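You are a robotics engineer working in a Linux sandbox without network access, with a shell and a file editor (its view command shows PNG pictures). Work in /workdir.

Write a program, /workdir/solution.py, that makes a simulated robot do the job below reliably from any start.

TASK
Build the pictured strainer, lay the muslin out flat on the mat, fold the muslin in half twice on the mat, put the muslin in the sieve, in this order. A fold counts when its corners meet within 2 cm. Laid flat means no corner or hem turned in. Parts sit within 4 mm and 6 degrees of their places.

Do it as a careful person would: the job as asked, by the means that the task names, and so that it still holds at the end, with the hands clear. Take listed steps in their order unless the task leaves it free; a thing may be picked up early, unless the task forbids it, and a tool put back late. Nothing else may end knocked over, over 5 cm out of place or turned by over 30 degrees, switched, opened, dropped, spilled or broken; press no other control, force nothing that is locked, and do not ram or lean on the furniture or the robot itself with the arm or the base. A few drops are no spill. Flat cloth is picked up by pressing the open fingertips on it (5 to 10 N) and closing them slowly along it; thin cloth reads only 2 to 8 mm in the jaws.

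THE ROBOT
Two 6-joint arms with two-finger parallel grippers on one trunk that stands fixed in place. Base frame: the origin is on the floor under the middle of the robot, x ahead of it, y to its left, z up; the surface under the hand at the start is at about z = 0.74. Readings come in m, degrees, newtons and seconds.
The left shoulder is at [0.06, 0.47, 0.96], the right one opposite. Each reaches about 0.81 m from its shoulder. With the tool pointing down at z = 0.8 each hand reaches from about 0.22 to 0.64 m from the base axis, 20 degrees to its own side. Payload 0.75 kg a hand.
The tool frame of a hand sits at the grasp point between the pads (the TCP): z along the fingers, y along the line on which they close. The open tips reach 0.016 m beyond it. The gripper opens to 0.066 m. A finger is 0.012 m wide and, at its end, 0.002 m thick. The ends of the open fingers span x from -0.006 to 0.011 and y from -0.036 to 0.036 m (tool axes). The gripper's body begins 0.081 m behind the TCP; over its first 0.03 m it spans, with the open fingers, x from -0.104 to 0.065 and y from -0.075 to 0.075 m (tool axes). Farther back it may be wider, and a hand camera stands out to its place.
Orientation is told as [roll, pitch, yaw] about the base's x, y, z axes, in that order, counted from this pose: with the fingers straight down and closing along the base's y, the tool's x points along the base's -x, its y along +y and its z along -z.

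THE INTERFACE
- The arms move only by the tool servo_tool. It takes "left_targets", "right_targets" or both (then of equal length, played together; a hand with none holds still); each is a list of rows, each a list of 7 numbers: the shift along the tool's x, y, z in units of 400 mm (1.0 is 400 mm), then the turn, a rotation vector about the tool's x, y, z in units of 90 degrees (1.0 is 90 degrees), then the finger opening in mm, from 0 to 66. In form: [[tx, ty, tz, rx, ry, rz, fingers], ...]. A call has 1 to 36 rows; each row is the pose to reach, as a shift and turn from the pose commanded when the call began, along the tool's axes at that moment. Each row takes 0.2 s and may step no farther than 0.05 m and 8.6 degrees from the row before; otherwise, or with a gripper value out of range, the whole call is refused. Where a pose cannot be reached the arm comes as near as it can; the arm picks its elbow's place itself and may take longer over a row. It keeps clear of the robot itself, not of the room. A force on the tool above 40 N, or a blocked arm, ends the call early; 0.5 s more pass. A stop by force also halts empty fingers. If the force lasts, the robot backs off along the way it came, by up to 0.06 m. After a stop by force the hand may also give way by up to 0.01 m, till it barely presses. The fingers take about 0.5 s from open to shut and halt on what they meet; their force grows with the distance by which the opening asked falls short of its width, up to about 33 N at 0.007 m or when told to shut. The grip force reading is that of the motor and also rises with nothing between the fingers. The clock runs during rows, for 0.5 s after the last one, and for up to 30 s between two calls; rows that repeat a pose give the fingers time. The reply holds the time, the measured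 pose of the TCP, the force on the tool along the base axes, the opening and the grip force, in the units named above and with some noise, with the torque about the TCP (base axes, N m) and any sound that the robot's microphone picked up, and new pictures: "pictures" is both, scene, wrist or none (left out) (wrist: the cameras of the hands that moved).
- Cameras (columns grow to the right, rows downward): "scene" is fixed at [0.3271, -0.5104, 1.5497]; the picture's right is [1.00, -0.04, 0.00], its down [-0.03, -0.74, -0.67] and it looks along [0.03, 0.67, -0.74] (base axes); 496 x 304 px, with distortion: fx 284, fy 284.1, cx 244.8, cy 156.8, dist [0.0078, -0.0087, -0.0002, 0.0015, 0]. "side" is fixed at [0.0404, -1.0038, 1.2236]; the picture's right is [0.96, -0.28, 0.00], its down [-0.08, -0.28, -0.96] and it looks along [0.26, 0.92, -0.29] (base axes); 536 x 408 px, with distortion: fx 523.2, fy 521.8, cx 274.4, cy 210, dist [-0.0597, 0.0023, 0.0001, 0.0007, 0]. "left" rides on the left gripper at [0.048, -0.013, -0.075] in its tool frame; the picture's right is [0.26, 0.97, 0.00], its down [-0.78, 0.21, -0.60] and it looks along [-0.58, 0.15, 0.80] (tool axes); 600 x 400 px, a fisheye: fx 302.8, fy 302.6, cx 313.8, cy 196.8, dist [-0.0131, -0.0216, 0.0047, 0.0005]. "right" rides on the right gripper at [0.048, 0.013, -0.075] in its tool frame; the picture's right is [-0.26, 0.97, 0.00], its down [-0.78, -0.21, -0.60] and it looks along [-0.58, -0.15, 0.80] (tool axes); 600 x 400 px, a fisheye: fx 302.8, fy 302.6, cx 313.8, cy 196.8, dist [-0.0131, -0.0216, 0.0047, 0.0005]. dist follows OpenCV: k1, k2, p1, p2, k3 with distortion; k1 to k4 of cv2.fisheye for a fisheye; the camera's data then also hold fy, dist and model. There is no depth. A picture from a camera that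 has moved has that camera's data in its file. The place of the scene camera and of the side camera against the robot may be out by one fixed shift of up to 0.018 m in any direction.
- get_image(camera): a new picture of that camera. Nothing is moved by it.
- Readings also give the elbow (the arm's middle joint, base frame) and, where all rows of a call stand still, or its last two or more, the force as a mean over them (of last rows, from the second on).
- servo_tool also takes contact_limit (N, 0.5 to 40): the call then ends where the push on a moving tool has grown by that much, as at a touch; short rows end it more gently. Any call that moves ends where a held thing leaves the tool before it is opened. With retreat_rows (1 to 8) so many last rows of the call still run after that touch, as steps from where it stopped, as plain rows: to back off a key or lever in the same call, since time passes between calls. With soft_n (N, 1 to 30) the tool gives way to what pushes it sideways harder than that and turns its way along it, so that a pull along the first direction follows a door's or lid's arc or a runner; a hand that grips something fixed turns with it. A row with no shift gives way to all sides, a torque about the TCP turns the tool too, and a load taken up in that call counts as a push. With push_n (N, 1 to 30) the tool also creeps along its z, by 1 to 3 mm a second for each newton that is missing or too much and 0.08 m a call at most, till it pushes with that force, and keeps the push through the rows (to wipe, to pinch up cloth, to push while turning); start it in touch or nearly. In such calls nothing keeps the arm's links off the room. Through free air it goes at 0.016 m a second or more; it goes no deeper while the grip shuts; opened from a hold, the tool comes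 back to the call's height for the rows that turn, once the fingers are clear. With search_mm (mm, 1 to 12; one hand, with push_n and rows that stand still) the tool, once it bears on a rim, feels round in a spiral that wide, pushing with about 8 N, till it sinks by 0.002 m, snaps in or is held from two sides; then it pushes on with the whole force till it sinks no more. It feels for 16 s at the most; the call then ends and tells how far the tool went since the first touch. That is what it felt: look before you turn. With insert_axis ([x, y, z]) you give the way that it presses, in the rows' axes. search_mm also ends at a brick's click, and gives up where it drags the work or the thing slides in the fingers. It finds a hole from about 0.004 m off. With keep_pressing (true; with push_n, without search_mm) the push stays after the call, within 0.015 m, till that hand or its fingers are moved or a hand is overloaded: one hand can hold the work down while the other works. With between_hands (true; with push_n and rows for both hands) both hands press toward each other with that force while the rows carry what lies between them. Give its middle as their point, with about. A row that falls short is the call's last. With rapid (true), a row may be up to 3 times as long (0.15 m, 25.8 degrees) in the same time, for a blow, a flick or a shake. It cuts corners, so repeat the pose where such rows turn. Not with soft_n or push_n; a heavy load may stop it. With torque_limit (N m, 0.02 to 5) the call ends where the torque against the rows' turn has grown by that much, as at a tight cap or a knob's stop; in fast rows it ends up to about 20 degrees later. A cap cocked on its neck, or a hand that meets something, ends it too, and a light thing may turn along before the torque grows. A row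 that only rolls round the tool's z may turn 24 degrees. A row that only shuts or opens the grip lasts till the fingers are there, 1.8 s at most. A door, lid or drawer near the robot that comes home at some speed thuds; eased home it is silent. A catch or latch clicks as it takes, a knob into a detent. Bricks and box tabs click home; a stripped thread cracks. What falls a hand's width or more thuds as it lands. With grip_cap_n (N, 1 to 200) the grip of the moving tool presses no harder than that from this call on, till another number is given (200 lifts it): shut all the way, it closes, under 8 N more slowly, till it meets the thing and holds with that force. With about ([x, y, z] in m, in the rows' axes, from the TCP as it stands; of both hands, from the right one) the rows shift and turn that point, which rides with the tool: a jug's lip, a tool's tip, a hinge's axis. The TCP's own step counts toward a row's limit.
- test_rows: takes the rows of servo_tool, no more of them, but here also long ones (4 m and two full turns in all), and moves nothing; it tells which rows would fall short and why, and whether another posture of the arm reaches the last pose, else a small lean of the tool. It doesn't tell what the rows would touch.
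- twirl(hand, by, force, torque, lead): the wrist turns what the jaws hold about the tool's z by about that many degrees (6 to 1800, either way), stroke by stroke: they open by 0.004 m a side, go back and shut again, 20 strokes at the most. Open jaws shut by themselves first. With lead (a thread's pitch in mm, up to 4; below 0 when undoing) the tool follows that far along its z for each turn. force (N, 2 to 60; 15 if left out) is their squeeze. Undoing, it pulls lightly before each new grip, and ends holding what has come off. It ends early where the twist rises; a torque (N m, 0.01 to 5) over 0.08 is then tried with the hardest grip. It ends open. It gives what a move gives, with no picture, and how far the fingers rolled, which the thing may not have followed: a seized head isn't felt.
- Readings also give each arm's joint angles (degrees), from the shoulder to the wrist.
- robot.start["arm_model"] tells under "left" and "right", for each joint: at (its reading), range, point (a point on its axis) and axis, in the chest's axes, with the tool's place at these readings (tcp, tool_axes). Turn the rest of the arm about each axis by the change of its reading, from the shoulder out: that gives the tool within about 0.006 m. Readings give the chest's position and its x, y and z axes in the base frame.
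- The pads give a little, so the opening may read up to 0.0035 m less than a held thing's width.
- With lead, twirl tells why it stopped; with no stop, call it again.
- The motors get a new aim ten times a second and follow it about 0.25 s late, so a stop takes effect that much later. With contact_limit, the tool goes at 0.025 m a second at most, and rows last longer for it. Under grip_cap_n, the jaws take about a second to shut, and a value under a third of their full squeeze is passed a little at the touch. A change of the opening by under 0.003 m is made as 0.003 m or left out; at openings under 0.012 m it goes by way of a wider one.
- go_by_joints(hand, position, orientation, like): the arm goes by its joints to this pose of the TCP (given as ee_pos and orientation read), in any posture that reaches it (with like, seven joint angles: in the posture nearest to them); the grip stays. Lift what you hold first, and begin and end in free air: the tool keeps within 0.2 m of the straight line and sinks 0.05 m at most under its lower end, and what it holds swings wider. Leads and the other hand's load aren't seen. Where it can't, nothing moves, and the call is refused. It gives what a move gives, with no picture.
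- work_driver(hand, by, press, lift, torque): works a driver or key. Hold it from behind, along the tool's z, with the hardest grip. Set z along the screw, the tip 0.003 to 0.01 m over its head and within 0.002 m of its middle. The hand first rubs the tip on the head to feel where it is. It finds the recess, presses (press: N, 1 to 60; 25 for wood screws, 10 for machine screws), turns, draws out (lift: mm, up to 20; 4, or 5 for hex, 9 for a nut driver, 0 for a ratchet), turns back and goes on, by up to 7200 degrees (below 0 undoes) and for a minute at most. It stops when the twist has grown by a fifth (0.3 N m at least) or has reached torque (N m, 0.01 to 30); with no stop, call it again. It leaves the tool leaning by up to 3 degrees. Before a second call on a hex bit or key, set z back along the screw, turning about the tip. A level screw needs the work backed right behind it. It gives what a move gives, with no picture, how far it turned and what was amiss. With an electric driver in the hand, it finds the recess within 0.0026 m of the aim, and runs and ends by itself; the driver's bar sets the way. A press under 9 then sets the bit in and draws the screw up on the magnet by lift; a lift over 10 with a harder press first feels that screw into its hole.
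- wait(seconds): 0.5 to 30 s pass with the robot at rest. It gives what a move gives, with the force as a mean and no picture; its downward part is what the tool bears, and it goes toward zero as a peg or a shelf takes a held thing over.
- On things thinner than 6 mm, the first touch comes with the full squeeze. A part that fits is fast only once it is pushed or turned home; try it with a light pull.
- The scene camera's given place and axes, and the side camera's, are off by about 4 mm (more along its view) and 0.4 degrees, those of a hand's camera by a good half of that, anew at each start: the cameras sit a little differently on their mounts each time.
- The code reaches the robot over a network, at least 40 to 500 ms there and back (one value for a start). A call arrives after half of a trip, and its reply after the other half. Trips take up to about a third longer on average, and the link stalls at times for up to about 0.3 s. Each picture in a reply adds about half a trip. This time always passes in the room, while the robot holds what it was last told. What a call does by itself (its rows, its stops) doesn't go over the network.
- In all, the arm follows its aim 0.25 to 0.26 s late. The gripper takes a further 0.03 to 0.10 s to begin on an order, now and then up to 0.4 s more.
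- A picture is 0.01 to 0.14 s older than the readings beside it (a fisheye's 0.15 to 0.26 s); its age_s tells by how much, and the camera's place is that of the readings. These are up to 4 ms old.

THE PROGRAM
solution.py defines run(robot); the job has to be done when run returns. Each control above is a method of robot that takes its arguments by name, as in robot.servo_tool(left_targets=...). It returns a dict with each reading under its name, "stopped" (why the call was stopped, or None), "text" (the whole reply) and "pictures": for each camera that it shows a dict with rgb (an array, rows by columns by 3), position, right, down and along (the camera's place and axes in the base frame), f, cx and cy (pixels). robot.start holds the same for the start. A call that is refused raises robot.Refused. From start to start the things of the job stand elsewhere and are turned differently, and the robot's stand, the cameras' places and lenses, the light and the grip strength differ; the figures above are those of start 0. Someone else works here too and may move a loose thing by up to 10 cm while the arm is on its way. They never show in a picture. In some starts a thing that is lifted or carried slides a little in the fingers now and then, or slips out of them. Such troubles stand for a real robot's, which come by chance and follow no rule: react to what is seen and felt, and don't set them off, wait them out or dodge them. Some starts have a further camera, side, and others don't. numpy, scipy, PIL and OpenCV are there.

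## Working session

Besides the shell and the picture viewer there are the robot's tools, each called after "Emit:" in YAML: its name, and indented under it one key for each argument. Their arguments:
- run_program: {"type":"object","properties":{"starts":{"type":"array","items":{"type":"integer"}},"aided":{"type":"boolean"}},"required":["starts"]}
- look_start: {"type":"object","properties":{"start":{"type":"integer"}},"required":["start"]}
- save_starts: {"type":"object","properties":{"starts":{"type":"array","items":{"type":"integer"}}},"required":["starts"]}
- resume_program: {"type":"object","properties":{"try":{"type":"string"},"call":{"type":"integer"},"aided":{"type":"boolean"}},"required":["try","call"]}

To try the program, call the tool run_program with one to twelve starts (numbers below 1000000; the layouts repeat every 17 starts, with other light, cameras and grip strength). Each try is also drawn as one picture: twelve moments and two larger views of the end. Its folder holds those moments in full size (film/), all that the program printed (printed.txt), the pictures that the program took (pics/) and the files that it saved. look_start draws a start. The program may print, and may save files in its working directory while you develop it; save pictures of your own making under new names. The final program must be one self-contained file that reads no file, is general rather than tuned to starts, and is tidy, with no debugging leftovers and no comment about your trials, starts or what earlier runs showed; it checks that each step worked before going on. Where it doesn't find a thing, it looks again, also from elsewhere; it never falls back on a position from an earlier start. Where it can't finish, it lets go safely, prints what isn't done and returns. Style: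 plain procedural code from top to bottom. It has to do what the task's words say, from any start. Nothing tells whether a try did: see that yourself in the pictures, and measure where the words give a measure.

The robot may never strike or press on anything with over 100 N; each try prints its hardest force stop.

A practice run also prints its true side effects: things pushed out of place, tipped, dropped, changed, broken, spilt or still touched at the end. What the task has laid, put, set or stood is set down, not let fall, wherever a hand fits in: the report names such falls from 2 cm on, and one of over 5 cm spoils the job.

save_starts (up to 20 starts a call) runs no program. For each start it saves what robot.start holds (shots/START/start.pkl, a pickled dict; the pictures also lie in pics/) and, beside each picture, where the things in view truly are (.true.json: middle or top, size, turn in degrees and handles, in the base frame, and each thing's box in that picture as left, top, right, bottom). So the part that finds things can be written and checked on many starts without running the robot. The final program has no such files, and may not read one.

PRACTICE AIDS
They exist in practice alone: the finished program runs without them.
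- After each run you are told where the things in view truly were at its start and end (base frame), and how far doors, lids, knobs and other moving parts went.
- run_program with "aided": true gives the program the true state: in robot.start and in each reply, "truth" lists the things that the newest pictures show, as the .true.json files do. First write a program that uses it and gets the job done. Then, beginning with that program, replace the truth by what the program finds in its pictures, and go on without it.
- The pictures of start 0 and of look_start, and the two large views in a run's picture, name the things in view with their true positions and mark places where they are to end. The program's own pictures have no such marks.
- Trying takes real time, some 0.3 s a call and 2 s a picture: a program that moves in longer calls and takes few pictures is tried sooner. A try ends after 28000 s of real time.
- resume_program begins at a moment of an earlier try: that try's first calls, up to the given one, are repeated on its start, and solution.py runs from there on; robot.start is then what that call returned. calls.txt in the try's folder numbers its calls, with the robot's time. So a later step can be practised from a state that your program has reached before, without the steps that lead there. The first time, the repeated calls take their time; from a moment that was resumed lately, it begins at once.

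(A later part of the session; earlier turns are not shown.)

```bash
cd /workdir && cat src/20_arm.py; cat f3.py; cat hooks.py t23.py; cat mk
```

```text
# ---------------------------------------------------------------- arms

JOINTS = [0, 1, 3, 4, 5, 6]
OPEN = 66.0
STIFFNESS = np.degrees([4.2, 4.2, 3.8, 2.2, 2.2, 2.2])


def chain(arm, q):
    """The tool's pose at the joint angles q, and its Jacobian."""
    T, points, axes = np.eye(4), [], []
    for axis, point, turn in zip(arm["axes"], arm["points"], q - arm["at"]):
        points.append(apply(T, point))
        axes.append(T[:3, :3] @ axis)
        R = rot(axis * turn)
        T = T @ pose(R, point - R @ point)
    T = T @ arm["tool"]
    return T, np.c_[np.cross(axes, T[:3, 3] - np.array(points)), axes].T


def solve_joints(arm, T, q):
    """Joint angles near q that put the tool at T, or None."""
    for _ in range(40):
        now, J = chain(arm, q)
        miss = np.r_[T[:3, 3] - now[:3, 3], rotvec(T[:3, :3] @ now[:3, :3].T)]
        if np.abs(miss).max() < 2e-6:
            return q
        step = np.linalg.solve(J.T @ J + 1e-7 * np.eye(6), J.T @ miss)
        q = q + step * min(1.0, 0.3 / np.abs(step).max())
        q[2] = max(q[2], np.radians(13.0))
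    return None


def fresh_joints(arm, T):
    """Joint angles for T with the elbow up and the wrist bent down, or None."""
    side = SIDES[arm["hand"]]
    way = bearing(apply(T, [0, 0, -0.2]) - arm["points"][1])
    roll = wrap(np.arctan2(-T[0, 1], T[1, 1]) - way)
    return solve_joints(arm, T, np.array([-side * way, 0.3, 1.3, 0.0, 1.3, side * roll]))


def reachable(arm, T):
    q = fresh_joints(arm, T)
    return (q is not None and q[2] > np.radians(30.0) and q[4] > np.radians(15.0)
            and bool(np.all((q > arm["range"][:, 0] + 0.1) & (q < arm["range"][:, 1] - 0.1))))


def within_reach(arm, T):
    """T, drawn toward the shoulder if the arm is too short for it."""
    span = apply(T, [0, 0, -0.2]) - arm["points"][1]
    return shifted(T, -unit(span) * max(np.linalg.norm(span) - 0.598, 0.0))


def new_arm(start, hand):
    model, chest = start["arm_model"][hand], np.array(start["chest position"])
    axes = rot(rotvec(np.array(model["tool_axes"]).T @ DOWN)) @ DOWN
    return {"hand": hand, "at": np.radians(model["at"])[JOINTS], "range": np.radians(model["range"])[JOINTS],
            "axes": unit(np.array(model["axis"])[JOINTS]), "points": np.array(model["point"])[JOINTS] + chest,
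            "tool": pose(axes, np.array(model["tcp"]) + chest),
            "trim": np.zeros((2, 6)), "load": 0.0, "grip": OPEN, "lost_aim": True}


def take_readings(w, reply):
    w["reply"] = reply
    for hand in HANDS:
        arm = w[hand]
        roll, pitch, yaw = np.radians(reply[hand + "_orientation"])
        arm["read"] = pose(tool_axes(yaw, pitch, roll), reply[hand + "_ee_pos"])
        coarse = np.radians(reply[hand + "_joint angles"])[JOINTS]
        fine = solve_joints(arm, arm["read"], coarse)
        arm["q"] = fine if fine is not None and np.abs(fine - coarse).max() < 0.02 else coarse
        arm["opening"] = reply[hand + "_opening"]
        arm["force"] = np.array(reply.get(hand + "_mean force", reply[hand + "_wrist_force"]))


def arm_errors(w, hand, state=None):
    """What the filter holds of an arm: its joints' errors, its camera mount's error, and its height error."""
    own = (w["state"] if state is None else state)[13 * HANDS.index(hand):]
    return own[:6], own[6:12], own[12]


def tool(w, hand, q=None, state=None):
    """Where the tool truly is at these joint readings."""
    joints, _, height = arm_errors(w, hand, state)
    return raised(chain(w[hand], (w[hand]["q"] if q is None else q) + joints)[0], height)


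def readings_for(w, hand, T, near):
    """The joint readings at which the tool truly is at T."""
    joints, _, height = arm_errors(w, hand)
    q = solve_joints(w[hand], within_reach(w[hand], raised(T, -height)), near + joints)
    if q is None:
        raise GiveUp("the %s arm cannot reach %s" % (hand, np.round(T[:3, 3], 2)))
    return q - joints


def reset_aim(w, hand):
    """Stay in place by an absolute command, after which the arm's aim is known again."""
    arm = w[hand]
    q = arm["q"] - softness(arm, arm["q"])[0]
    aim = chain(arm, q)[0]
    R = aim[:3, :3] @ DOWN
    angles = np.degrees([np.arctan2(R[2, 1], R[2, 2]), -np.arcsin(R[2, 0]), np.arctan2(R[1, 0], R[0, 0])])
    try:
        take_readings(w, w["robot"].go_by_joints(hand=hand, position=aim[:3, 3].tolist(), orientation=angles.tolist(),
                                                 like=np.insert(np.degrees(q), 2, 0.0).tolist()))
    except w["robot"].Refused:
        return
    arm["aim"], arm["lost_aim"] = aim, False


def regain_aims(w, hands):
    for hand in hands:
        if w[hand]["lost_aim"]:
            reset_aim(w, hand)


def play(w, aims, grips, **options):
    """Send each hand's list of aims and openings; tell whether they all ran."""
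    count = len(next(iter(aims.values())))
    for first in range(0, count, 36):
        rows = {}
        for hand in aims:
            steps = [to6(inv(w[hand]["aim"]) @ T) for T in aims[hand][first:first + 36]]
            rows[hand + "_targets"] = [[*map(float, v[:3] / 0.4), *map(float, v[3:] / (np.pi / 2)), float(g)]
                                       for v, g in zip(steps, grips[hand][first:])]
        shown = options.get("pictures", "none") if first + 36 >= count else "none"
        reply = w["robot"].servo_tool(**rows, **{**options, "pictures": shown})
        take_readings(w, reply)
        for hand in aims:
            arm = w[hand]
            arm["aim"], arm["grip"] = aims[hand][:first + 36][-1], grips[hand][:first + 36][-1]
            if reply["stopped"] or "push_n" in options or hand + " hand out of reach" in reply["text"]:
                arm["aim"], arm["lost_aim"] = arm["read"], True
            if reply["stopped"]:
                arm["grip"] = grips[hand][0]
        if reply["stopped"]:
            return False
    return True


def split_turn(arm, T):
    """A tool's lean as a rotation vector, and its yaw counted from the way that the arm reaches out."""
    lean = lean_of(-T[:3, 2])
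    R, way = rot(-lean) @ T[:3, :3], bearing(apply(T, [0, 0, -0.2]) - arm["points"][1])
    return np.r_[lean[:2], way + wrap(np.arctan2(-R[0, 1], R[1, 1]) - way)]


def turn_between(arm, A, B):
    return np.linalg.norm(split_turn(arm, B) - split_turn(arm, A))


def swung(arm, A, B, share):
    """A pose on the way from A to B, turning the way round that the wrist allows."""
    turn = split_turn(arm, A) * (1 - share) + split_turn(arm, B) * share
    return pose(rot([turn[0], turn[1], 0.0]) @ tool_axes(turn[2]), A[:3, 3] + (B[:3, 3] - A[:3, 3]) * share)


def lay_path(w, starts, goals, step):
    """Cut the straight lines through each hand's goals into rows, the same number for all hands."""
    paths = {hand: [starts[hand]] for hand in goals}
    for leg in range(len(next(iter(goals.values())))):
        ends = {hand: (paths[hand][-1], goals[hand][leg]) for hand in goals}
        count = max(max(np.linalg.norm(B[:3, 3] - A[:3, 3]) / step, turn_between(w[hand], A, B) / min(0.125, step * 6))
                    for hand, (A, B) in ends.items())
        count = max(int(np.ceil(count)), 1)
        for hand, (A, B) in ends.items():
            paths[hand] += [swung(w[hand], A, B, k / count) for k in range(1, count + 1)]
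    for path in paths.values():
        path.insert(-1, between(path[-2], path[-1], 0.7))
    return paths


def softness(arm, q):
    """How far each joint sags under gravity, and how far it trails its aim because of friction."""
    shoulder, elbow, wrist = -chain(arm, q)[1][2, [1, 2, 4]]
    torque = 19.1 * shoulder - 7.6 * elbow - 7.2 * wrist + arm["load"] * shoulder
    sag = np.array([0.0, 0.1 + 0.19 * torque, 0.25, 0.0, 0.05, 0.0])
    drag = np.array([0.12, 0.48 + 0.096 * abs(torque), 0.46, 0.08, 0.26, 0.11])
    return np.radians(sag), np.radians(drag)


def lead_friction(w, hand, path, force):
    """Aims that make the joints follow the path in spite of their friction, and the ways they turn last."""
    arm = w[hand]
    q, slack, way, angles, ways = arm["q"], arm["q"], np.zeros(6), [], []
    for T in path:
        q = readings_for(w, hand, T, q)
        moving = np.abs(q - slack) > 0.001
        way = np.where(moving, np.sign(q - slack), way)
        slack = np.where(moving, q - way * 0.001, slack)
        angles.append(q)
        ways.append(way)
    ways[0] = ways[1]
    aims = []
    for q, turning in zip(angles + [angles[-1]] * 2, ways + [way, 0 * way]):
        sag, drag = softness(arm, q)
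        trim = arm["trim"].mean(0) + turning * (arm["trim"][1] - arm["trim"][0]) / 2
        push = force @ chain(arm, q)[1][:3] / STIFFNESS
        aims.append(chain(arm, q - sag + turning * drag + trim + push)[0])
    return aims, angles[-1], way


def pressing_aim(arm, q, force):
    """The aim that makes the tool, when it rests on something at the joint readings q, bear down with this force."""
    sag, drag = softness(arm, q)
    torques = -force * chain(arm, q)[1][2]
    return chain(arm, q - sag + torques / STIFFNESS + 0.5 * drag * (np.arange(6) == 1))[0]


def within_row_limits(w, aims):
    """Put in extra rows wherever a step is too long for one."""
    out = {hand: [w[hand]["aim"]] for hand in aims}
    for row in range(len(next(iter(aims.values())))):
        sizes = [to6(inv(out[hand][-1]) @ aims[hand][row]) for hand in aims]
        count = 1 + int(max(max(np.linalg.norm(v[:3]) / 0.048, np.linalg.norm(v[3:]) / 0.145) for v in sizes))
        for hand in aims:
            last = out[hand][-1]
            out[hand] += [between(last, aims[hand][row], k / count) for k in range(1, count + 1)]
    return {hand: rows[1:] for hand, rows in out.items()}


def move_hands(w, goals, step=0.035, grip=None, learn=False, forces=None, **options):
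    """Move the tools along straight lines through their goals; tell whether the move ran to its end.

    `grip` is one opening, or each hand's openings in the last rows; `forces` is what each hand exerts on the way."""
    paths = lay_path(w, {hand: tool(w, hand) for hand in goals}, goals, step)
    plans = {hand: lead_friction(w, hand, paths[hand], forces[hand] if forces else np.zeros(3)) for hand in goals}
    aims = within_row_limits(w, {hand: plans[hand][0] for hand in goals})
    lasts = grip if isinstance(grip, dict) else {hand: [w[hand]["grip"] if grip is None else grip] for hand in goals}
    grips = {hand: ([lasts[hand][0]] * len(aims[hand]) + lasts[hand])[-len(aims[hand]):] for hand in goals}
    done = play(w, aims, grips, **options)
    for hand, (_, wanted, way) in plans.items():
        arm = w[hand]
        if done and learn and not arm["lost_aim"]:
            limit = 0.6 * softness(arm, wanted)[1] + 0.001
            arm["trim"] = np.clip(arm["trim"] + 0.5 * (wanted - arm["q"]) * np.array([way < 0, way > 0]), -limit, limit)
    return done


def move(w, hand, *goals, **options):
    return move_hands(w, {hand: list(goals)}, **options)


def miss_of(w, hand, goal, point=(0, 0, 0)):
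    """How far a point that rides with the tool is from its goal."""
    return apply(tool(w, hand), point) - apply(goal, point)


def settle(w, hand, goal, tolerance=0.001, point=(0, 0, 0), tries=4, **options):
    """Creep to the goal in free air until the readings agree with it."""
    for _ in range(tries):
        miss = miss_of(w, hand, goal, point)
        if np.linalg.norm(miss * [1, 1, 0.5]) < tolerance:
            return True
        move(w, hand, goal, step=0.008, learn=True, **options)
    return False


def set_grips(w, hands, opening, **options):
    """Change the opening while the arms stand still."""
    return play(w, {hand: [w[hand]["aim"]] * 2 for hand in hands}, dict.fromkeys(hands, [opening] * 2), **options)
from fake import *
import sys
P_=[]
G['print']=lambda *a,**k:P_.append(a)
exec(open('f2.py').read().split('for k in map')[0].split("G['print']=lambda *a,**k:None")[1])
for k in map(int,sys.argv[1].split(',')):
    F=Fake(k,POLY);w=F.w;m=F.T['mat'][0];b=F.T['strainer base'][0]
    assume(w,'mat',upright(*m['centre'][:2],.744,wrap(np.radians(m['yaw']),np.pi/2)))
    w['blocks']['strainer']=(upright(*b['centre'][:2],.868,np.radians(b['yaw'])),.122,.096);w['blocks']['sieve']=(upright(*b['centre'][:2],.892,np.radians(b['yaw'])),.088,.088)
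    assume(w,'sieve',upright(*b['centre'][:2],.892,np.radians(b['yaw'])))
    r=''
    for d in ((0,0),(.02,.015),(-.02,-.01)):
        L=lay_frame(w);P=apply(L,np.array([[-.12,.12,0],[-.12,-.12,0],[.12,-.12,0],[.12,.12,0]])+[*d,0]);p=plan_first_fold(w,outline(P))
        r+=' | '+('      -     ' if p is None else '%s %s %s %3.0f'%(*P_[-1][1:3],P_[-1][4],max(np.degrees(tilt_of(T@pose(DOWN))) for h in HANDS for T in p[1][h])))
    tr=p[2];al=np.cross(UP,tr);mid=place_of(w,'mat')[:3,3]+(P_[-1][4][0]*tr+P_[-1][4][1]*al)/1e3
    Q=np.array([mid-.06*tr+.12*al,mid-.06*tr-.12*al,mid+.06*tr-.12*al,mid+.06*tr+.12*al]);w['ends']={'left':Q[0],'right':Q[1]};w['open_side']=-tr
    q=plan_second_fold(w,outline(Q),END_SCOOPS[0]);r+=' || back %.1f'%q['back']+str(np.degrees(split_turn(w['left'],q['grasp']['pose'])).round())
    Q=np.array([mid-.06*tr+.128*al,mid-.06*tr,mid+.06*tr,mid+.06*tr+.128*al]);w['held_at']=[Q[0]];q=plan_carry(w,outline(Q),CORNER_SCOOPS[0]);r+=' || '+(str(P_[-1][2:]) if q else 'NONE').replace('array','').replace('np.float64','')+' %.0f'%(on_mat_by(w,Q[0])*1e3)
    print('%2d'%k,r)

def begin_fold(w, n, way, extra):
    if w.get("true_corners") is None: w["_n"] = 0; return
    c = w["true_corners"].copy(); o = np.argsort(c @ way); w["_n"], w["_way"], w["_c0"] = n, way, c
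    if n == 1:
        print("SIDE", extra); w["_up"], w["_low"] = (sorted(p, key=lambda i: -c[i, 1]) for p in (o[2:], o[:2]))
        print("F0 upper z", (c[w["_up"], 2] * 1e3 - 744).round(), "lower z", (c[w["_low"], 2] * 1e3 - 744).round(), "hems", np.linalg.norm(c[w["_up"][0]] - c[w["_up"][1]]).round(3), np.linalg.norm(c[w["_low"][0]] - c[w["_low"][1]]).round(3), "open", w["open"])
    else:
        w["_goal"] = extra; pairs_state(w, "before")
def ends_state(w, ends):
    if w.get("_n"): print("lower est-true", [((ends[h]["corner"] - w["true_corners"][i]) @ np.c_[ends[h]["way"], ends[h]["aside"]] * 1e3).round() for h, i in zip(HANDS, w["_low"])])
def pairs_state(w, tag):
    c = w["true_corners"]; way = w["_way"]; I = lambda v: "%4.0f%4.0f%3.0f" % tuple(v * 1e3); flat = lambda p: p * [1, 1, 0] + UP * .744
    up, low = w["_up"], w["_low"]
    if w["_n"] == 1:
        ac = np.cross(UP, way); ac *= np.sign(ac[1])
        print("F1 %-9s" % tag, " | ".join(I(np.array([way, s * ac, UP]) @ (c[u] - flat(c[l]))) + " lz%3.0f d%3.0f" % (c[l, 2] * 1e3 - 744, np.linalg.norm(c[u] - c[l]) * 1e3) for u, l, s in zip(up, low, (1, -1))), "| lower", c[low, :2].tolist(), "%.3f" % np.linalg.norm(c[low[0]] - c[low[1]]))
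    else:
        r = int(way[1] < 0); ac = np.cross(UP, way); F = np.array([way, ac * np.sign(ac @ w["open_side"]), UP]); o = flat(c[low[r]])
        d = np.linalg.norm(c[:, None] - c[None], axis=2).max(); d2 = np.linalg.norm(c[:, None, :2] - c[None, :, :2], axis=2).max()
        print("F2 %-9s L2%s | U2%s | U1%s | L1%s | spread %.0f planar %.0f" % (tag, I(F @ (c[low[r]] - w["_goal"])), I(F @ (c[up[r]] - o)), I(F @ (c[up[1 - r]] - o)), I(F @ (c[low[1 - r]] - o)), d * 1e3, d2 * 1e3))
_cloth_state = cloth_state
def cloth_state(w, tag=""):
    if "truth" not in w["reply"]: return
    w.setdefault("true_corners", None); c = _cloth_state(w, tag)
    if w.get("_n"): pairs_state(w, tag)
    return c
def corner_map(w, view, end):
    N = 180; g = np.stack(np.meshgrid(np.linspace(.045, -.045, N), np.linspace(-.045, .045, N), indexing="ij"), -1)
    P = end["corner"] + g[..., :1] * end["way"] + g[..., 1:] * end["aside"]; v = dict(view, camera=camera_pose(w, view))
    uv = pixels(v, P.reshape(-1, 3)).reshape(N, N, 2).astype(np.float32); im = cv2.remap(v["rgb"], uv[..., 0], uv[..., 1], cv2.INTER_CUBIC).astype(float)
    im = np.ascontiguousarray((255 * np.clip(im / np.percentile(im[..., 0], 97), 0, 1.03) ** 2.5 / 1.1).astype(np.uint8))
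    U = lambda p: (int(((p - end["corner"]) @ end["aside"] + .045) * 2000), int((.045 - (p - end["corner"]) @ end["way"]) * 2000))
    cv2.drawMarker(im, (90, 90), (0, 200, 0), cv2.MARKER_CROSS, 9); cv2.circle(im, U(beyond(end, *foremost_corner(end))), 3, (255, 0, 0), 1)
    for t in truth(w, "muslin"):
        for i, p in enumerate(t["own_corners"]): cv2.drawMarker(im, U(np.array(p)), (255, 0, 255) if i in w["_up"] else (0, 90, 255), cv2.MARKER_TILTED_CROSS, 7)
    cv2.putText(im, "%d %s F%d" % (len(_LOG), view["hand"][0], w.get("_n", 0)), (3, 12), 0, .4, (255, 255, 0), 1); _SHOTS.append(im)
    cv2.imwrite("corners.png", np.hstack(_SHOTS[-12:])[..., ::-1])
def sieve_pat(w, T, way):
    T = shifted(T, .012 * way + .006 * UP); come_over(w, {"left": raised(T, .01)}, {"left": [0.]}); touch_down(w, {"left": T}); rise(w, ["left"], .07); cloth_state(w, "patted")
_search = search_cloth
def search_cloth(w):
    c = _search(w); checkpoint(w, "seen")
    if _NOW["t"] > w.get("_until", 1e9) - 170 * (w.get("_n", 0) == 0) and w.get("_n", 0) < 2: raise GiveUp("LATE")
    return c
_lay_flat = lay_flat
def lay_flat(w):
    w["_n"] = 0; return _lay_flat(w)

def run(robot):
    w = aided_start(robot); w["_until"] = 680; sv = w["true_sieve"]
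    assume(w, "sieve", upright(*sv["centre"][:2], sv["centre"][2] + .017, rad(sv["yaw"])), .002, .0004, .02)
    home = place_of(w, "mat")[:3, 3]
    try:
        serve_muslin(w); print("SERVED")
        if _NOW["t"] < 420:
            fetch_from_sieve(w, look_into_sieve(w)[0]); w["_until"] = 700; serve_muslin(w); print("SERVED")
    except GiveUp as e: print("GIVEUP", e)
    if not w["left to do"]: restore_mat(w, home + [.025, -.025, 0] * np.array(w["var"] % 2))
    stand_clear(w)
#!/bin/bash
cat src/[1-8]*.py devc.py "$@" dev.py > solution.py && python3 -c "import ast;ast.parse(open('solution.py').read())"
```

```bash
cd /workdir && cat devc.py; cat show.sh; cat dev.py
```

```text
LAYOUT = {(0.409, 0.009): 0, (0.404, 0.049): 1, (0.41, 0.046): 2, (0.428, 0.028): 3, (0.417, 0.051): 4, (0.396, 0.011): 5, (0.397, 0.057): 6, (0.42, 0.081): 7, (0.381, 0.051): 8, (0.424, 0.059): 9, (0.388, 0.019): 10, (0.423, 0.035): 11, (0.439, 0.06): 12, (0.403, 0.031): 13, (0.408, 0.027): 14, (0.409, 0.026): 15, (0.433, 0.051): 16}
rad = np.radians
def truth(w, name):
    return [t for t in w["reply"].get("truth", []) if t["name"] == name and "centre" in t]
MAT_SHAPE = lambda e: silhouette(rectangle(.15, .15, 0, BLUER, .01), .004, e)
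def cloth_state(w, tag=""):
    for t in truth(w, "muslin"):
        c = np.array(t["own_corners"]); w["true_corners"] = c; w["open"] = t.get("lies_open")
        print("  cloth", tag, t["own_corners"], t.get("lies_open"), t.get("top_z"), np.linalg.norm(c - np.roll(c, -1, 0), axis=1).round(3))
        return c
    print("  cloth", tag, "not in view"); return w["true_corners"]

def show_map(w, views, cloth, tr=(), box=(.18, .7, -.36, .26)):
    col = np.zeros(MAP_XY.shape[:2] + (3,)); n = np.zeros(MAP_XY.shape[:2])
    for v in views:
        c, s = overhead(v, .745); col += c * s[..., None]; n += s
    im = np.ascontiguousarray((col / np.maximum(n, 1)[..., None]).clip(0, 255).astype(np.uint8))
    P = lambda p: tuple(np.round((np.asarray(p[:2]) - MAP_START) / CELL).astype(int)[::-1].tolist())
    if cloth:
        for p in cloth['outline']: cv2.circle(im, P(p), 0, (255, 0, 0))
        for j in jutting_points(cloth):
            cv2.line(im, P(j['point']), P(j['point'] + .02 * heading(j['inward'])), (0, 160, 0), 1); cv2.circle(im, P(j['point']), int(2 + 6 * j['likeness']), (0, 160, 0), 1)
    for t in tr:
        if t['name'] == 'muslin':
            for c in t['own_corners']: cv2.drawMarker(im, P(c), (255, 0, 255), cv2.MARKER_TILTED_CROSS, 7)
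    w["_map"] = (im, P, box, "%.2f" % cloth['share'] if cloth else '-')
def save_map(w, marks=(), text=""):
    im, P, box, t = w.pop("_map"); im = im.copy()
    for p in marks: cv2.line(im, P(p[0]), P(p[1]), (0, 0, 255), 5)
    a, b = P([box[0], box[2]]), P([box[1], box[3]])
    im = np.ascontiguousarray(im[a[1]:b[1], a[0]:b[0]][::-1, ::-1]); cv2.putText(im, "%d: %s %s" % (len(_LOG), t, text), (4, 18), 0, .55, (255, 0, 0), 2)
    cv2.imwrite("map_%03d.png" % len(_LOG), im[..., ::-1])
_find_cloth = find_cloth
def find_cloth(w, views):
    c = _find_cloth(w, views); show_map(w, views, c, w["reply"].get("truth", [])); return c
_pinch = pinch
def pinch(w, grasps, again=True):
    if "_map" in w: save_map(w, [[apply(g["pose"], TIP + [0, s * opening_for(g) / 2000, 0]) for s in (-1, 1)] for g in grasps.values()])
    r = _pinch(w, grasps, again); cloth_state(w, "pinched"); return r
def checkpoint(w, tag):
    print("checkpoint", tag); _pickle.dump({k: v for k, v in w.items() if k not in ("robot", "reply", "_map", "last_fit")}, open("ck_%03d.pkl" % len(_LOG), "wb"))
def aided_start(robot):
    w = new_world(robot); w["chance"] = np.random.default_rng(int(robot.start["left_ee_pos"][0] * 1e4)); w["true_corners"] = None
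    mat, base = truth(w, "mat")[0], truth(w, "strainer base")[0]; sv = [t for t in truth(w, "sieve") if t["centre"][2] > .75][0]; w["var"] = LAYOUT[tuple(mat["centre"][:2])]
    for hand in HANDS: reset_aim(w, hand)
    assume(w, "mat", upright(*mat["centre"][:2], .744, wrap(rad(mat["yaw"]), np.pi / 2)), .0004, .0004, .005)
    w["blocks"]["strainer"] = (upright(*base["centre"][:2], .868, rad(base["yaw"])), .122, .096)
    w["blocks"]["sieve0"] = (upright(*base["centre"][:2], .892, rad(base["yaw"])), .088, .088)
    m = place_of(w, "mat")[:3, 3]; w["cloth_limit"] = base["centre"][1] - .125
    for v in watch(w, {h: watch_pose(w, h, m, SIDES[h] * 1.0, .33, .55) for h in HANDS}): observe(w, v, "mat", mat_shape)
    for v in watch(w, {h: watch_pose(w, h, m, -SIDES[h] * 1.75, .4, .42) for h in HANDS}): observe(w, v, "mat", mat_shape)
    feel_height(w, {h: hold_pose(w, h, apply(lay_frame(w), [-.03, SIDES[h] * .1, 0]), yaw_of(lay_frame(w))) for h in HANDS}, MAT_TOP)
    w["held_at"] = []; w["missed_at"] = []; w["true_sieve"] = sv
    return w

def resumed(robot, path):
    w = _pickle.load(open("/workdir/runs/" + path, "rb")); w["robot"] = robot; take_readings(w, robot.start)
    for h in HANDS: reset_aim(w, h)
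    return w
_SHOTS = []
def snap(w, hand, point, tag, size=70, view=None):
    v = view or look(w, hand); u = pixels(v, np.array(point))
    im = cv2.resize(cv2.getRectSubPix(v["rgb"], (2 * size, 2 * size), tuple(map(float, u))), (220, 220), interpolation=cv2.INTER_CUBIC)
    im = np.ascontiguousarray((255 * (im[::-1, ::-1] / 255.) ** 1.5).astype(np.uint8)); cv2.putText(im, tag, (3, 14), 0, .5, (255, 0, 0), 1); _SHOTS.append(im)
    M = np.zeros((220 * ((len(_SHOTS) + 7) // 8), 1760, 3), np.uint8)
    for k, i in enumerate(_SHOTS): M[k // 8 * 220:k // 8 * 220 + 220, k % 8 * 220:k % 8 * 220 + 220] = i
    cv2.imwrite("snaps.png", M[..., ::-1])

def variant():
    import os
    for k in range(99):
        try: os.close(os.open("/workdir/lock/%d" % k, os.O_CREAT | os.O_EXCL)); print("variant", k, _time.time()); return k
        except FileExistsError: pass

def see(w, target):
    cloth = look_at_cloth(w, target); cloth_state(w, "seen %.2f" % cloth["share"])
    corners, miss = four_sides(cloth); gaps = corner_gaps(cloth)[1]
    print("quad", miss, side_lengths(corners), "gaps", (gaps * 1e3).round())
    return cloth, corners, miss, gaps

TRUE_NAME = {"base": "strainer base", "dish": "drip dish", "can": "catch can", "hopper": "tin hopper", "sieve": "sieve", "mat": "mat", **dict.fromkeys(POSTS, "strainer post")}
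def part_state(w, name, tag, held=None):
    T = tool(w, "left") @ held if held is not None else place_of(w, name); th = THINGS[name]
    c = apply(T, [0, 0, (th["above"] - th["below"]) / 2]); b = truth(w, "strainer base"); ts = truth(w, TRUE_NAME[name])
    if not ts: print("  true", name, tag, "not in view"); return
    t = min(ts, key=lambda t: np.linalg.norm(t["centre"] - c))
    if b: w["true_base"] = b[0]
    b = w["true_base"]; B = upright(*b["centre"][:2], .756, rad(b["yaw"])); own = place_of(w, "base"); own = upright(*own[:3, 3], yaw_of(B) + wrap(yaw_of(own) - yaw_of(B), np.pi))
    print("  true", name, tag, "in base", (apply(inv(B), t["centre"]) * 1e3).round(1), "yaw", wrap(rad(t["yaw"] - b["yaw"]), th["period"] or 7).round(3), "tilt", t.get("tilt"), "believed", (apply(inv(own), c) * 1e3).round(1), "tilt", np.degrees(np.arccos(min(T[2, 2], 1))).round(1), "base", b["centre"], b["yaw"])
r=$1; shift; for k in "$@"; do echo "== $k"; grep -E "FLAT|SIDE|F0|F1 (seen|dragged|trued)|\] lower [0-9]|overhang|\] turn |F2 (lifted|released|dragged|laid|end|before)|zone|\] carry|in sieve|FOLDED|AGAIN|SERVED|GIVEUP|\] lifted" runs/${r}_start$k/log.txt | sed -n '/FLAT/,$p' | sed -e 's/| lower .*//' -e 's/\[(.left.*//' -e 's/\[(.right.*//' | cut -c1-130 | sed -e 's/^\[ *[0-9]* *\([0-9]*\)\.[0-9]\]/\1/' -e 's/  */ /g'; done

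# ---- development wrapper
import pickle as _pickle, traceback as _tb, time as _time, builtins as _b
_LOG = []
_OUT = []
_NOW = {"t": 0}
def print(*a):
    _OUT.append("[%3d %5.1f] " % (len(_LOG), _NOW["t"]) + " ".join(str(np.round(x, 4)) if isinstance(x, (np.ndarray, float)) else str(x) for x in a))
def _strip(r):
    r = dict(r); r["pictures"] = {c: {k: v for k, v in p.items() if k != "rgb"} for c, p in r.get("pictures", {}).items()}
    return r
class _Rec:
    def __init__(s, robot): s.r = robot; s.start = robot.start; s.Refused = robot.Refused
    def __getattr__(s, name):
        def call(**k):
            try: r = getattr(s.r, name)(**k)
            except s.Refused as e:
                _LOG.append((name, k, {"refused": str(e)})); print("REFUSED", name, str(e)); raise
            _LOG.append((name, k, _strip(r))); _NOW["t"] = r.get("t", _NOW["t"])
            if r.get("stopped"): print("stopped:", r["stopped"])
            return r
        return call
_run = run
def run(robot):
    np.set_printoptions(precision=4, suppress=True, linewidth=200)
    t0 = _time.time(); c0 = _time.process_time()
    try: _run(_Rec(robot))
    except Exception: _OUT.append(_tb.format_exc()); _b.print(_OUT[-1][-400:])
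    _pickle.dump((_strip(robot.start), _LOG), open("log.pkl", "wb"))
    open("log.txt", "w").write("\n".join(_OUT) + "\n")
    _b.print("wall %.0f cpu %.0f" % (_time.time() - t0, _time.process_time() - c0), _OUT[-1][-150:] if _OUT else "")
```

```bash
cd /workdir && bash show.sh 042 67 74 69 72 64 68
```

```text
== 67
215 FLAT
215 SIDE 1
215 F0 upper z [5. 3.] lower z [1. 1.] hems 0.237 0.236 open 0.99
236 lifted [0.0077, 0.002]
260 F1 seen -11 37 9 lz 18 d 39 | -19 -15 7 lz 3 d 24 
266 lower 0.2362 
280 F1 dragged 7 6 4 lz 1 d 10 | 22 -20 5 lz 3 d 29 
284 overhang left [18.7 11.8]
284 overhang right [ 16.7 -12.8]
296 F1 dragged -9 -8 10 lz 3 d 14 | 8 -17 7 lz 4 d 19 
299 overhang left [12.3 5.1]
299 overhang right [ 1.8 -1.1]
312 F1 dragged -13 -8 10 lz 9 d 16 | 6 -18 9 lz 3 d 20 
315 overhang left [11.2 4.2]
315 overhang right [ 2. -3.1]
328 F1 dragged -18 -9 11 lz 9 d 21 | 5 -22 9 lz 3 d 23 
331 overhang left [11.3 4.5]
331 overhang right [0.9 0.9]
344 F1 dragged -23 -11 11 lz 9 d 26 | 4 -24 8 lz 3 d 25 
347 overhang left [11.6 3.5]
347 overhang right [ 0.6 -0.1]
360 F1 dragged -25 -10 11 lz 9 d 27 | 3 -26 8 lz 3 d 27 
364 overhang left [11.4 4.5]
364 overhang right [-0.2 -1. ]
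364 F1 trued -25 -10 11 lz 9 d 27 | 3 -26 8 lz 3 d 27 
374 F1 dragged -25 -9 10 lz 8 d 26 | 4 -27 7 lz 4 d 27 
379 F1 seen -25 -9 10 lz 8 d 26 | 4 -27 7 lz 4 d 27 
379 turn (-0.008, 0.027, 0.027, 0.0027) 0.6 -0.86 [0.6 0.8 0. ]
379 F2 before L2 -2 -5 8 | U2 -9 -25 10 | U1-215 6 7 | L1-242 2 4 | spread 242 planar 242
397 lifted [0.0013]
400 F2 lifted L2 -0 -5 7 | U2 -9 -25 11 | U1-153 -1 53 | L1-185 -8 74 | spread 197 planar 185
400 zone 323 6
418 F2 released L2 0 -4 6 | U2 -6 -24 8 | U1 -44 -9 2 | L1 -8 -11 7 | spread 45 planar 45
429 F2 dragged L2 0 -4 6 | U2 -4 -25 5 | U1 -40 -10 3 | L1 3 -12 9 | spread 44 planar 43
433 overhang left [ 1.1 -2.1]
444 F2 dragged L2 0 -4 3 | U2 -3 -26 4 | U1 -40 -8 3 | L1 12 -12 10 | spread 52 planar 52
448 overhang left [ 10.7 -13.3]
448 FOLDED
459 carry (-0.008, 0.038, 0.038, 0.0042) 0.0 [-5. -0. 5.] [ 0. -0. 47.]
478 lifted [0.0018]
480 F2 lifted L2 -50 -57 78 | U2 9 -14 57 | U1 -11 18 45 | L1 10 -10 80 | spread 50 planar 38
480 zone 321 0
497 F2 laid L2 205 105 14 | U2 33 -27 4 | U1 -43 -39 3 | L1 18 -7 23 | spread 77 planar 77
514 in sieve 0.5 0.0 109.0025 254.639 10115
514 F2 end L2 204 105 13 | U2 34 -28 4 | U1 -42 -40 3 | L1 18 -8 23 | spread 77 planar 77
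514 SERVED
== 74
343 FLAT
343 SIDE 1
343 F0 upper z [1. 6.] lower z [12. 1.] hems 0.23 0.228 open 0.96
362 lifted [0.0017, 0.0078]
383 F1 seen -6 13 21 lz 23 d 14 | -47 3 7 lz 2 d 47 
389 lower 0.2427 
401 F1 dragged 1 2 10 lz 0 d 10 | 13 -6 8 lz 2 d 16 
405 overhang left [24.4 -9.9]
405 overhang right [ 8.8 -3.7]
417 F1 dragged -14 13 4 lz 1 d 19 | 8 -14 8 lz 2 d 17 
421 overhang left [20.2 -6.8]
421 overhang right [ 3.1 -11.4]
433 F1 dragged -33 16 1 lz 1 d 36 | 7 -19 8 lz 2 d 21 
436 overhang left [19.8 -6.6]
436 overhang right [ 1.6 -5.1]
448 F1 dragged -54 18 1 lz 1 d 57 | 7 -22 8 lz 2 d 24 
452 overhang left [19.1 -5.8]
452 overhang right [ 1.4 -5.1]
464 F1 dragged -70 15 4 lz 1 d 72 | 8 -28 8 lz 2 d 29 
467 overhang left [20.1 -5.9]
467 overhang right [ 1.9 -4.8]
479 F1 dragged -61 15 12 lz 1 d 64 | 5 -28 8 lz 2 d 29 
482 overhang left [ 5.5 -12.4]
482 overhang right [ 1.2 -4.1]
494 F1 dragged -63 20 9 lz 1 d 66 | 9 -37 8 lz 2 d 38 
494 AGAIN
519 lifted [0.0032, 0.0025]
543 GIVEUP LATE
== 69
148 FLAT
148 SIDE 1
148 F0 upper z [7. 1.] lower z [1. 1.] hems 0.236 0.231 open 0.97
171 lifted [0.0018, 0.0014]
194 F1 seen 4 11 10 lz 1 d 15 | -27 -10 2 lz 1 d 29 
194 AGAIN
221 lifted [0.0032, 0.0011]
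259 lifted [0.0018, 0.0018]
302 lifted [0.0022, 0.0014]
346 lifted [0.0022, 0.0014]
386 lifted [0.0022, 0.0018]
449 lifted [0.0014, 0.0]
458 lifted [0.0011]
507 FLAT
507 SIDE 1
507 F0 upper z [1. 9.] lower z [1. 1.] hems 0.231 0.24 open 0.98
531 lifted [0.0014, 0.0018]
553 F1 seen -24 -16 2 lz 10 d 30 | -40 4 13 lz 11 d 40 
559 lower 0.2405 
571 F1 dragged 12 -20 1 lz 6 d 24 | -2 -8 19 lz 10 d 12 
574 overhang left [21. -8.]
574 overhang right [ 1.4 -7.2]
585 F1 dragged -4 -15 4 lz 5 d 15 | 16 -8 17 lz 10 d 19 
589 overhang left [1.4 1.6]
589 overhang right [12.8 -9.4]
602 F1 dragged -4 -15 4 lz 5 d 15 | 3 -9 19 lz 11 d 13 
606 overhang left [1.8 1.6]
606 overhang right [ 3. -12.8]
606 F1 trued -4 -15 4 lz 5 d 15 | 3 -9 19 lz 11 d 13 
616 F1 dragged -5 -15 4 lz 4 d 16 | 5 -6 14 lz 5 d 12 
622 F1 seen -5 -15 4 lz 4 d 16 | 5 -6 14 lz 5 d 12 
622 turn (-0.008, 0.027, 0.027, 0.0027) 0.6 -0.86 [0.6 0.8 0. ]
622 F2 before L2 1 1 4 | U2 -15 -5 4 | U1-238 -4 14 | L1-244 -9 5 | spread 245 planar 245
640 lifted [0.0014]
642 F2 lifted L2 2 -0 4 | U2 -15 -5 4 | U1-171 -4 68 | L1-239 -8 5 | spread 240 planar 240
642 zone 319 307
655 turn (-0.008, 0.033, 0.033, 0.0027) 0.6 -0.86 [0.6 0.8 0. ]
655 F2 before L2 2 -0 4 | U2 -15 -4 3 | U1-238 -2 17 | L1-241 -8 7 | spread 241 planar 241
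672 lifted [0.0014]
675 F2 lifted L2 2 1 4 | U2 -15 -5 4 | U1-159 -14 76 | L1-175 -13 72 | spread 188 planar 175
675 zone 320 0
686 F2 released L2 2 1 2 | U2 -15 -5 2 | U1 -7 -1 4 | L1 -21 -8 12 | spread 24 planar 22
697 F2 dragged L2 2 1 2 | U2 -15 -5 2 | U1 -6 -1 4 | L1 -11 -5 11 | spread 16 planar 16
701 overhang left [ 1.5 -1.2]
712 F2 dragged L2 2 1 2 | U2 -15 -5 2 | U1 0 -2 2 | L1 -3 -5 6 | spread 16 planar 16
716 overhang left [ 5. -1.2]
726 F2 dragged L2 2 1 2 | U2 -14 -5 2 | U1 2 -3 1 | L1 5 -9 5 | spread 19 planar 19
731 overhang left [ 7.3 -4.4]
731 FOLDED
741 carry (-0.008, 0.038, 0.038, 0.0042) 0.0 [-5. -1. 6.] [ 0. -0. 38.]
759 lifted [0.0025]
761 F2 lifted L2 -2 -5 8 | U2 -49 -35 69 | U1 -40 -44 69 | L1 -38 -47 75 | spread 90 planar 60
761 zone 320 274
773 overhang left [ 7.8 -8.8]
778 carry (-0.008, 0.046, 0.046, 0.0042) 0.0 [-4. -1. 8.] [ 0. -0. 38.]
796 lifted [0.0022]
799 F2 lifted L2 -5 -11 9 | U2 -52 -39 69 | U1 -43 -49 71 | L1 -43 -48 83 | spread 98 planar 65
799 zone 320 298
816 overhang left [13.6 3.2]
826 F2 dragged L2 -5 -10 1 | U2 -3 2 2 | U1 11 21 1 | L1 4 19 4 | spread 24 planar 24
830 overhang left [10.6 9.1]
835 AGAIN
837 GIVEUP LATE
== 72
199 FLAT
199 SIDE 1
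199 F0 upper z [6. 1.] lower z [1. 1.] hems 0.237 0.232 open 0.98
219 lifted [0.008, 0.0019]
242 F1 seen -31 16 7 lz 18 d 37 | -19 -13 3 lz 1 d 23 
248 lower 0.24 
262 F1 dragged 1 9 7 lz 2 d 11 | 11 -16 1 lz 3 d 19 
265 overhang left [ 8.6 10.7]
265 overhang right [ 14.8 -15.6]
276 F1 dragged -4 2 9 lz 7 d 5 | 2 -9 2 lz 1 d 9 
280 overhang left [4. 1.8]
280 overhang right [ 3.3 -7.7]
280 F1 trued -4 2 9 lz 7 d 5 | 2 -9 2 lz 1 d 9 
290 F1 dragged -5 3 8 lz 7 d 6 | 2 -7 2 lz 1 d 8 
295 F1 seen -5 3 8 lz 7 d 6 | 2 -7 2 lz 1 d 8 
295 turn (-0.008, 0.027, 0.027, 0.0027) 0.6 -0.86 [0.6 0.8 0. ]
295 F2 before L2 -5 -1 7 | U2 3 -5 8 | U1-235 -7 2 | L1-242 -9 1 | spread 245 planar 245
313 lifted [0.0006]
325 turn (-0.008, 0.033, 0.033, 0.0027) 0.6 -0.88 [0.6 0.8 0. ]
325 F2 before L2 -2 -1 7 | U2 4 -5 8 | U1-235 -6 4 | L1-238 -8 1 | spread 242 planar 241
342 lifted [0.0022]
345 F2 lifted L2 -1 -2 7 | U2 3 -4 8 | U1-169 -3 76 | L1-190 -17 57 | spread 200 planar 194
345 zone 322 0
361 F2 released L2 -1 -2 6 | U2 3 -4 9 | U1 -17 -3 9 | L1 -22 -7 17 | spread 27 planar 26
372 F2 dragged L2 -1 -2 6 | U2 3 -4 9 | U1 -17 -3 9 | L1 -18 -8 16 | spread 23 planar 21
376 overhang left [ 3.3 -2.1]
387 F2 dragged L2 -1 -2 6 | U2 3 -4 9 | U1 -17 -3 8 | L1 -17 -6 16 | spread 21 planar 20
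391 overhang left [ 4.1 -3. ]
402 F2 dragged L2 -1 -2 6 | U2 3 -4 9 | U1 -18 -3 8 | L1 -14 -7 15 | spread 21 planar 21
406 overhang left [ 3.7 -2.9]
417 F2 dragged L2 -1 -2 6 | U2 3 -4 9 | U1 -18 -3 9 | L1 -15 -7 15 | spread 21 planar 21
421 overhang left [ 4.1 -3. ]
432 F2 dragged L2 -1 -2 6 | U2 3 -4 9 | U1 -18 -3 9 | L1 -14 -6 14 | spread 21 planar 21
436 overhang left [ 4. -3.]
448 F2 dragged L2 -1 -2 6 | U2 3 -4 9 | U1 -22 -3 10 | L1 -9 -8 15 | spread 25 planar 25
452 overhang left [ 3.8 -3. ]
463 F2 dragged L2 -1 -2 6 | U2 3 -4 9 | U1 -20 -3 10 | L1 -6 -10 11 | spread 23 planar 23
463 AGAIN
484 lifted [0.0]
499 lifted [0.0029]
515 GIVEUP LATE
== 64
325 FLAT
325 SIDE 1
325 F0 upper z [1. 3.] lower z [4. 1.] hems 0.241 0.24 open 1.0
351 lifted [0.002, 0.0017]
375 F1 seen -34 -21 2 lz 1 d 40 | -12 5 3 lz 7 d 14 
382 lower 0.2387 
396 F1 dragged -6 -20 2 lz 1 d 21 | 30 -3 7 lz 6 d 30 
400 overhang left [ 0.6 -0.9]
400 overhang right [20.2 -1.8]
413 F1 dragged 7 -19 1 lz 1 d 20 | 14 -7 5 lz 7 d 15 
417 overhang left [ 13.3 -13.5]
417 overhang right [ 5.1 -4.4]
432 F1 dragged -3 -2 2 lz 1 d 3 | 17 -3 6 lz 7 d 17 
436 overhang left [-0.6 -0.2]
436 overhang right [ 8.4 -1.5]
436 F1 trued -3 -2 2 lz 1 d 3 | 17 -3 6 lz 7 d 17 
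448 F1 dragged -3 1 1 lz 1 d 3 | 19 -6 5 lz 7 d 20 
455 F1 seen -3 1 1 lz 1 d 3 | 19 -6 5 lz 7 d 20 
455 turn (-0.008, 0.027, 0.027, 0.0027) 0.6 -0.87 [0.7 0.7 0. ]
455 F2 before L2 -6 -3 1 | U2 1 -3 1 | U1-235 5 5 | L1-240 -15 7 | spread 241 planar 241
475 lifted [0.0017]
478 F2 lifted L2 -4 -4 1 | U2 2 -2 1 | U1-184 5 62 | L1-232 -14 7 | spread 234 planar 234
478 zone 322 275
494 turn (-0.008, 0.033, 0.033, 0.0027) 0.6 -0.87 [0.7 0.7 0. ]
494 F2 before L2 -4 -4 1 | U2 2 -2 1 | U1-233 7 8 | L1-233 -14 7 | spread 236 planar 235
514 lifted [0.0026]
517 F2 lifted L2 -2 -4 1 | U2 1 -3 1 | U1-164 6 73 | L1-185 -22 63 | spread 197 planar 187
517 zone 318 0
530 F2 released L2 -2 -4 1 | U2 1 -3 1 | U1 -16 4 8 | L1 -22 -13 7 | spread 26 planar 26
543 F2 dragged L2 -2 -4 1 | U2 3 -3 1 | U1 -15 5 7 | L1 -14 -13 5 | spread 21 planar 20
548 overhang left [ 3.5 -4.5]
560 F2 dragged L2 -2 -4 1 | U2 3 -3 1 | U1 -10 5 6 | L1 -10 -12 5 | spread 17 planar 17
565 overhang left [ 3.6 -4.5]
577 F2 dragged L2 -2 -4 1 | U2 3 -3 1 | U1 -8 4 6 | L1 -7 -13 5 | spread 17 planar 17
582 overhang left [ 3.6 -5.6]
595 F2 dragged L2 -2 -4 1 | U2 3 -4 1 | U1 -8 5 5 | L1 -5 -13 6 | spread 18 planar 18
599 overhang left [ 4. -4.6]
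612 F2 dragged L2 -2 -4 1 | U2 4 -3 1 | U1 -3 5 6 | L1 2 -13 6 | spread 19 planar 19
616 overhang left [ 3.7 -5.5]
629 F2 dragged L2 -2 -4 1 | U2 5 -2 0 | U1 2 6 5 | L1 11 -17 4 | spread 25 planar 25
633 overhang left [13.1 -7. ]
633 FOLDED
645 carry (-0.008, 0.038, 0.038, 0.0042) 0.0 [-5. 0. -1.] [ 0. -0. -42.]
665 lifted [0.0026]
668 F2 lifted L2 -3 -10 1 | U2 -46 -40 71 | U1 -49 -38 90 | L1 -36 -52 82 | spread 109 planar 63
668 zone 324 204
682 overhang left [ 6.6 -24.2]
695 F2 dragged L2 -4 -9 1 | U2 -8 -2 2 | U1 -2 20 2 | L1 -1 6 2 | spread 22 planar 22
700 overhang left [ 2.5 -2.5]
705 carry (-0.008, 0.046, 0.046, 0.0042) 0.0 [-4. -1. 11.] [ 0. -0. 48.]
727 lifted [0.0023]
729 F2 lifted L2 -11 -20 1 | U2 -33 -41 71 | U1 -43 -35 77 | L1 -36 -39 84 | spread 99 planar 55
729 zone 321 204
749 overhang left [ 2.5 -12.4]
761 F2 dragged L2 -11 -20 1 | U2 -4 -2 2 | U1 3 26 2 | L1 12 27 11 | spread 34 planar 33
765 overhang left [8.5 2.9]
771 AGAIN
774 GIVEUP LATE
== 68
221 FLAT
221 SIDE 1
221 F0 upper z [7. 1.] lower z [9. 5.] hems 0.241 0.244 open 0.98
240 lifted [0.0018, 0.0051]
262 F1 seen 8 -29 6 lz 1 d 31 | -51 17 6 lz 1 d 54 
267 lower 0.2434 
280 F1 dragged 23 -25 1 lz 1 d 34 | -3 14 2 lz 1 d 15 
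283 overhang left [ 15.2 -18.2]
283 overhang right [ 1.9 13.1]
294 F1 dragged 23 -21 1 lz 1 d 31 | 10 7 1 lz 1 d 12 
298 overhang left [ 14.2 -12.9]
298 overhang right [11.4 9.4]
309 F1 dragged 8 -4 6 lz 1 d 10 | 6 -8 3 lz 1 d 10 
313 overhang left [2.3 0.3]
313 overhang right [ 6.7 -7.4]
313 F1 trued 8 -4 6 lz 1 d 10 | 6 -8 3 lz 1 d 10 
323 F1 dragged 7 -4 6 lz 1 d 10 | 6 -9 1 lz 1 d 11 
329 F1 seen 7 -4 6 lz 1 d 10 | 6 -9 1 lz 1 d 11 
329 turn (-0.008, 0.027, 0.027, 0.0027) 0.6 -0.86 [0.7 0.7 0. ]
329 F2 before L2 -0 -11 1 | U2 -4 7 6 | U1-238 13 1 | L1-247 6 1 | spread 247 planar 247
346 lifted [0.0014]
349 F2 lifted L2 5 -14 1 | U2 -5 8 6 | U1-190 11 72 | L1-243 8 1 | spread 243 planar 243
349 zone 321 233
362 turn (-0.008, 0.033, 0.033, 0.0027) 0.6 -0.87 [0.7 0.7 0. ]
362 F2 before L2 5 -14 1 | U2 -5 8 6 | U1-238 22 1 | L1-243 8 1 | spread 243 planar 243
379 lifted [0.0022]
382 F2 lifted L2 5 -15 1 | U2 -4 9 6 | U1-195 10 66 | L1-232 9 1 | spread 232 planar 232
382 zone 318 290
400 turn (-0.008, 0.036, 0.036, 0.0027) 0.6 -0.87 [0.7 0.7 0. ]
400 F2 before L2 5 -15 1 | U2 -4 9 6 | U1-238 20 1 | L1-232 10 1 | spread 239 planar 239
417 lifted [0.0019]
419 F2 lifted L2 12 -17 1 | U2 -4 9 7 | U1-195 14 64 | L1-224 15 1 | spread 224 planar 224
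419 zone 319 232
428 AGAIN
452 lifted [0.0018, 0.0019]
491 lifted [0.0018, 0.0016]
516 GIVEUP LATE
```

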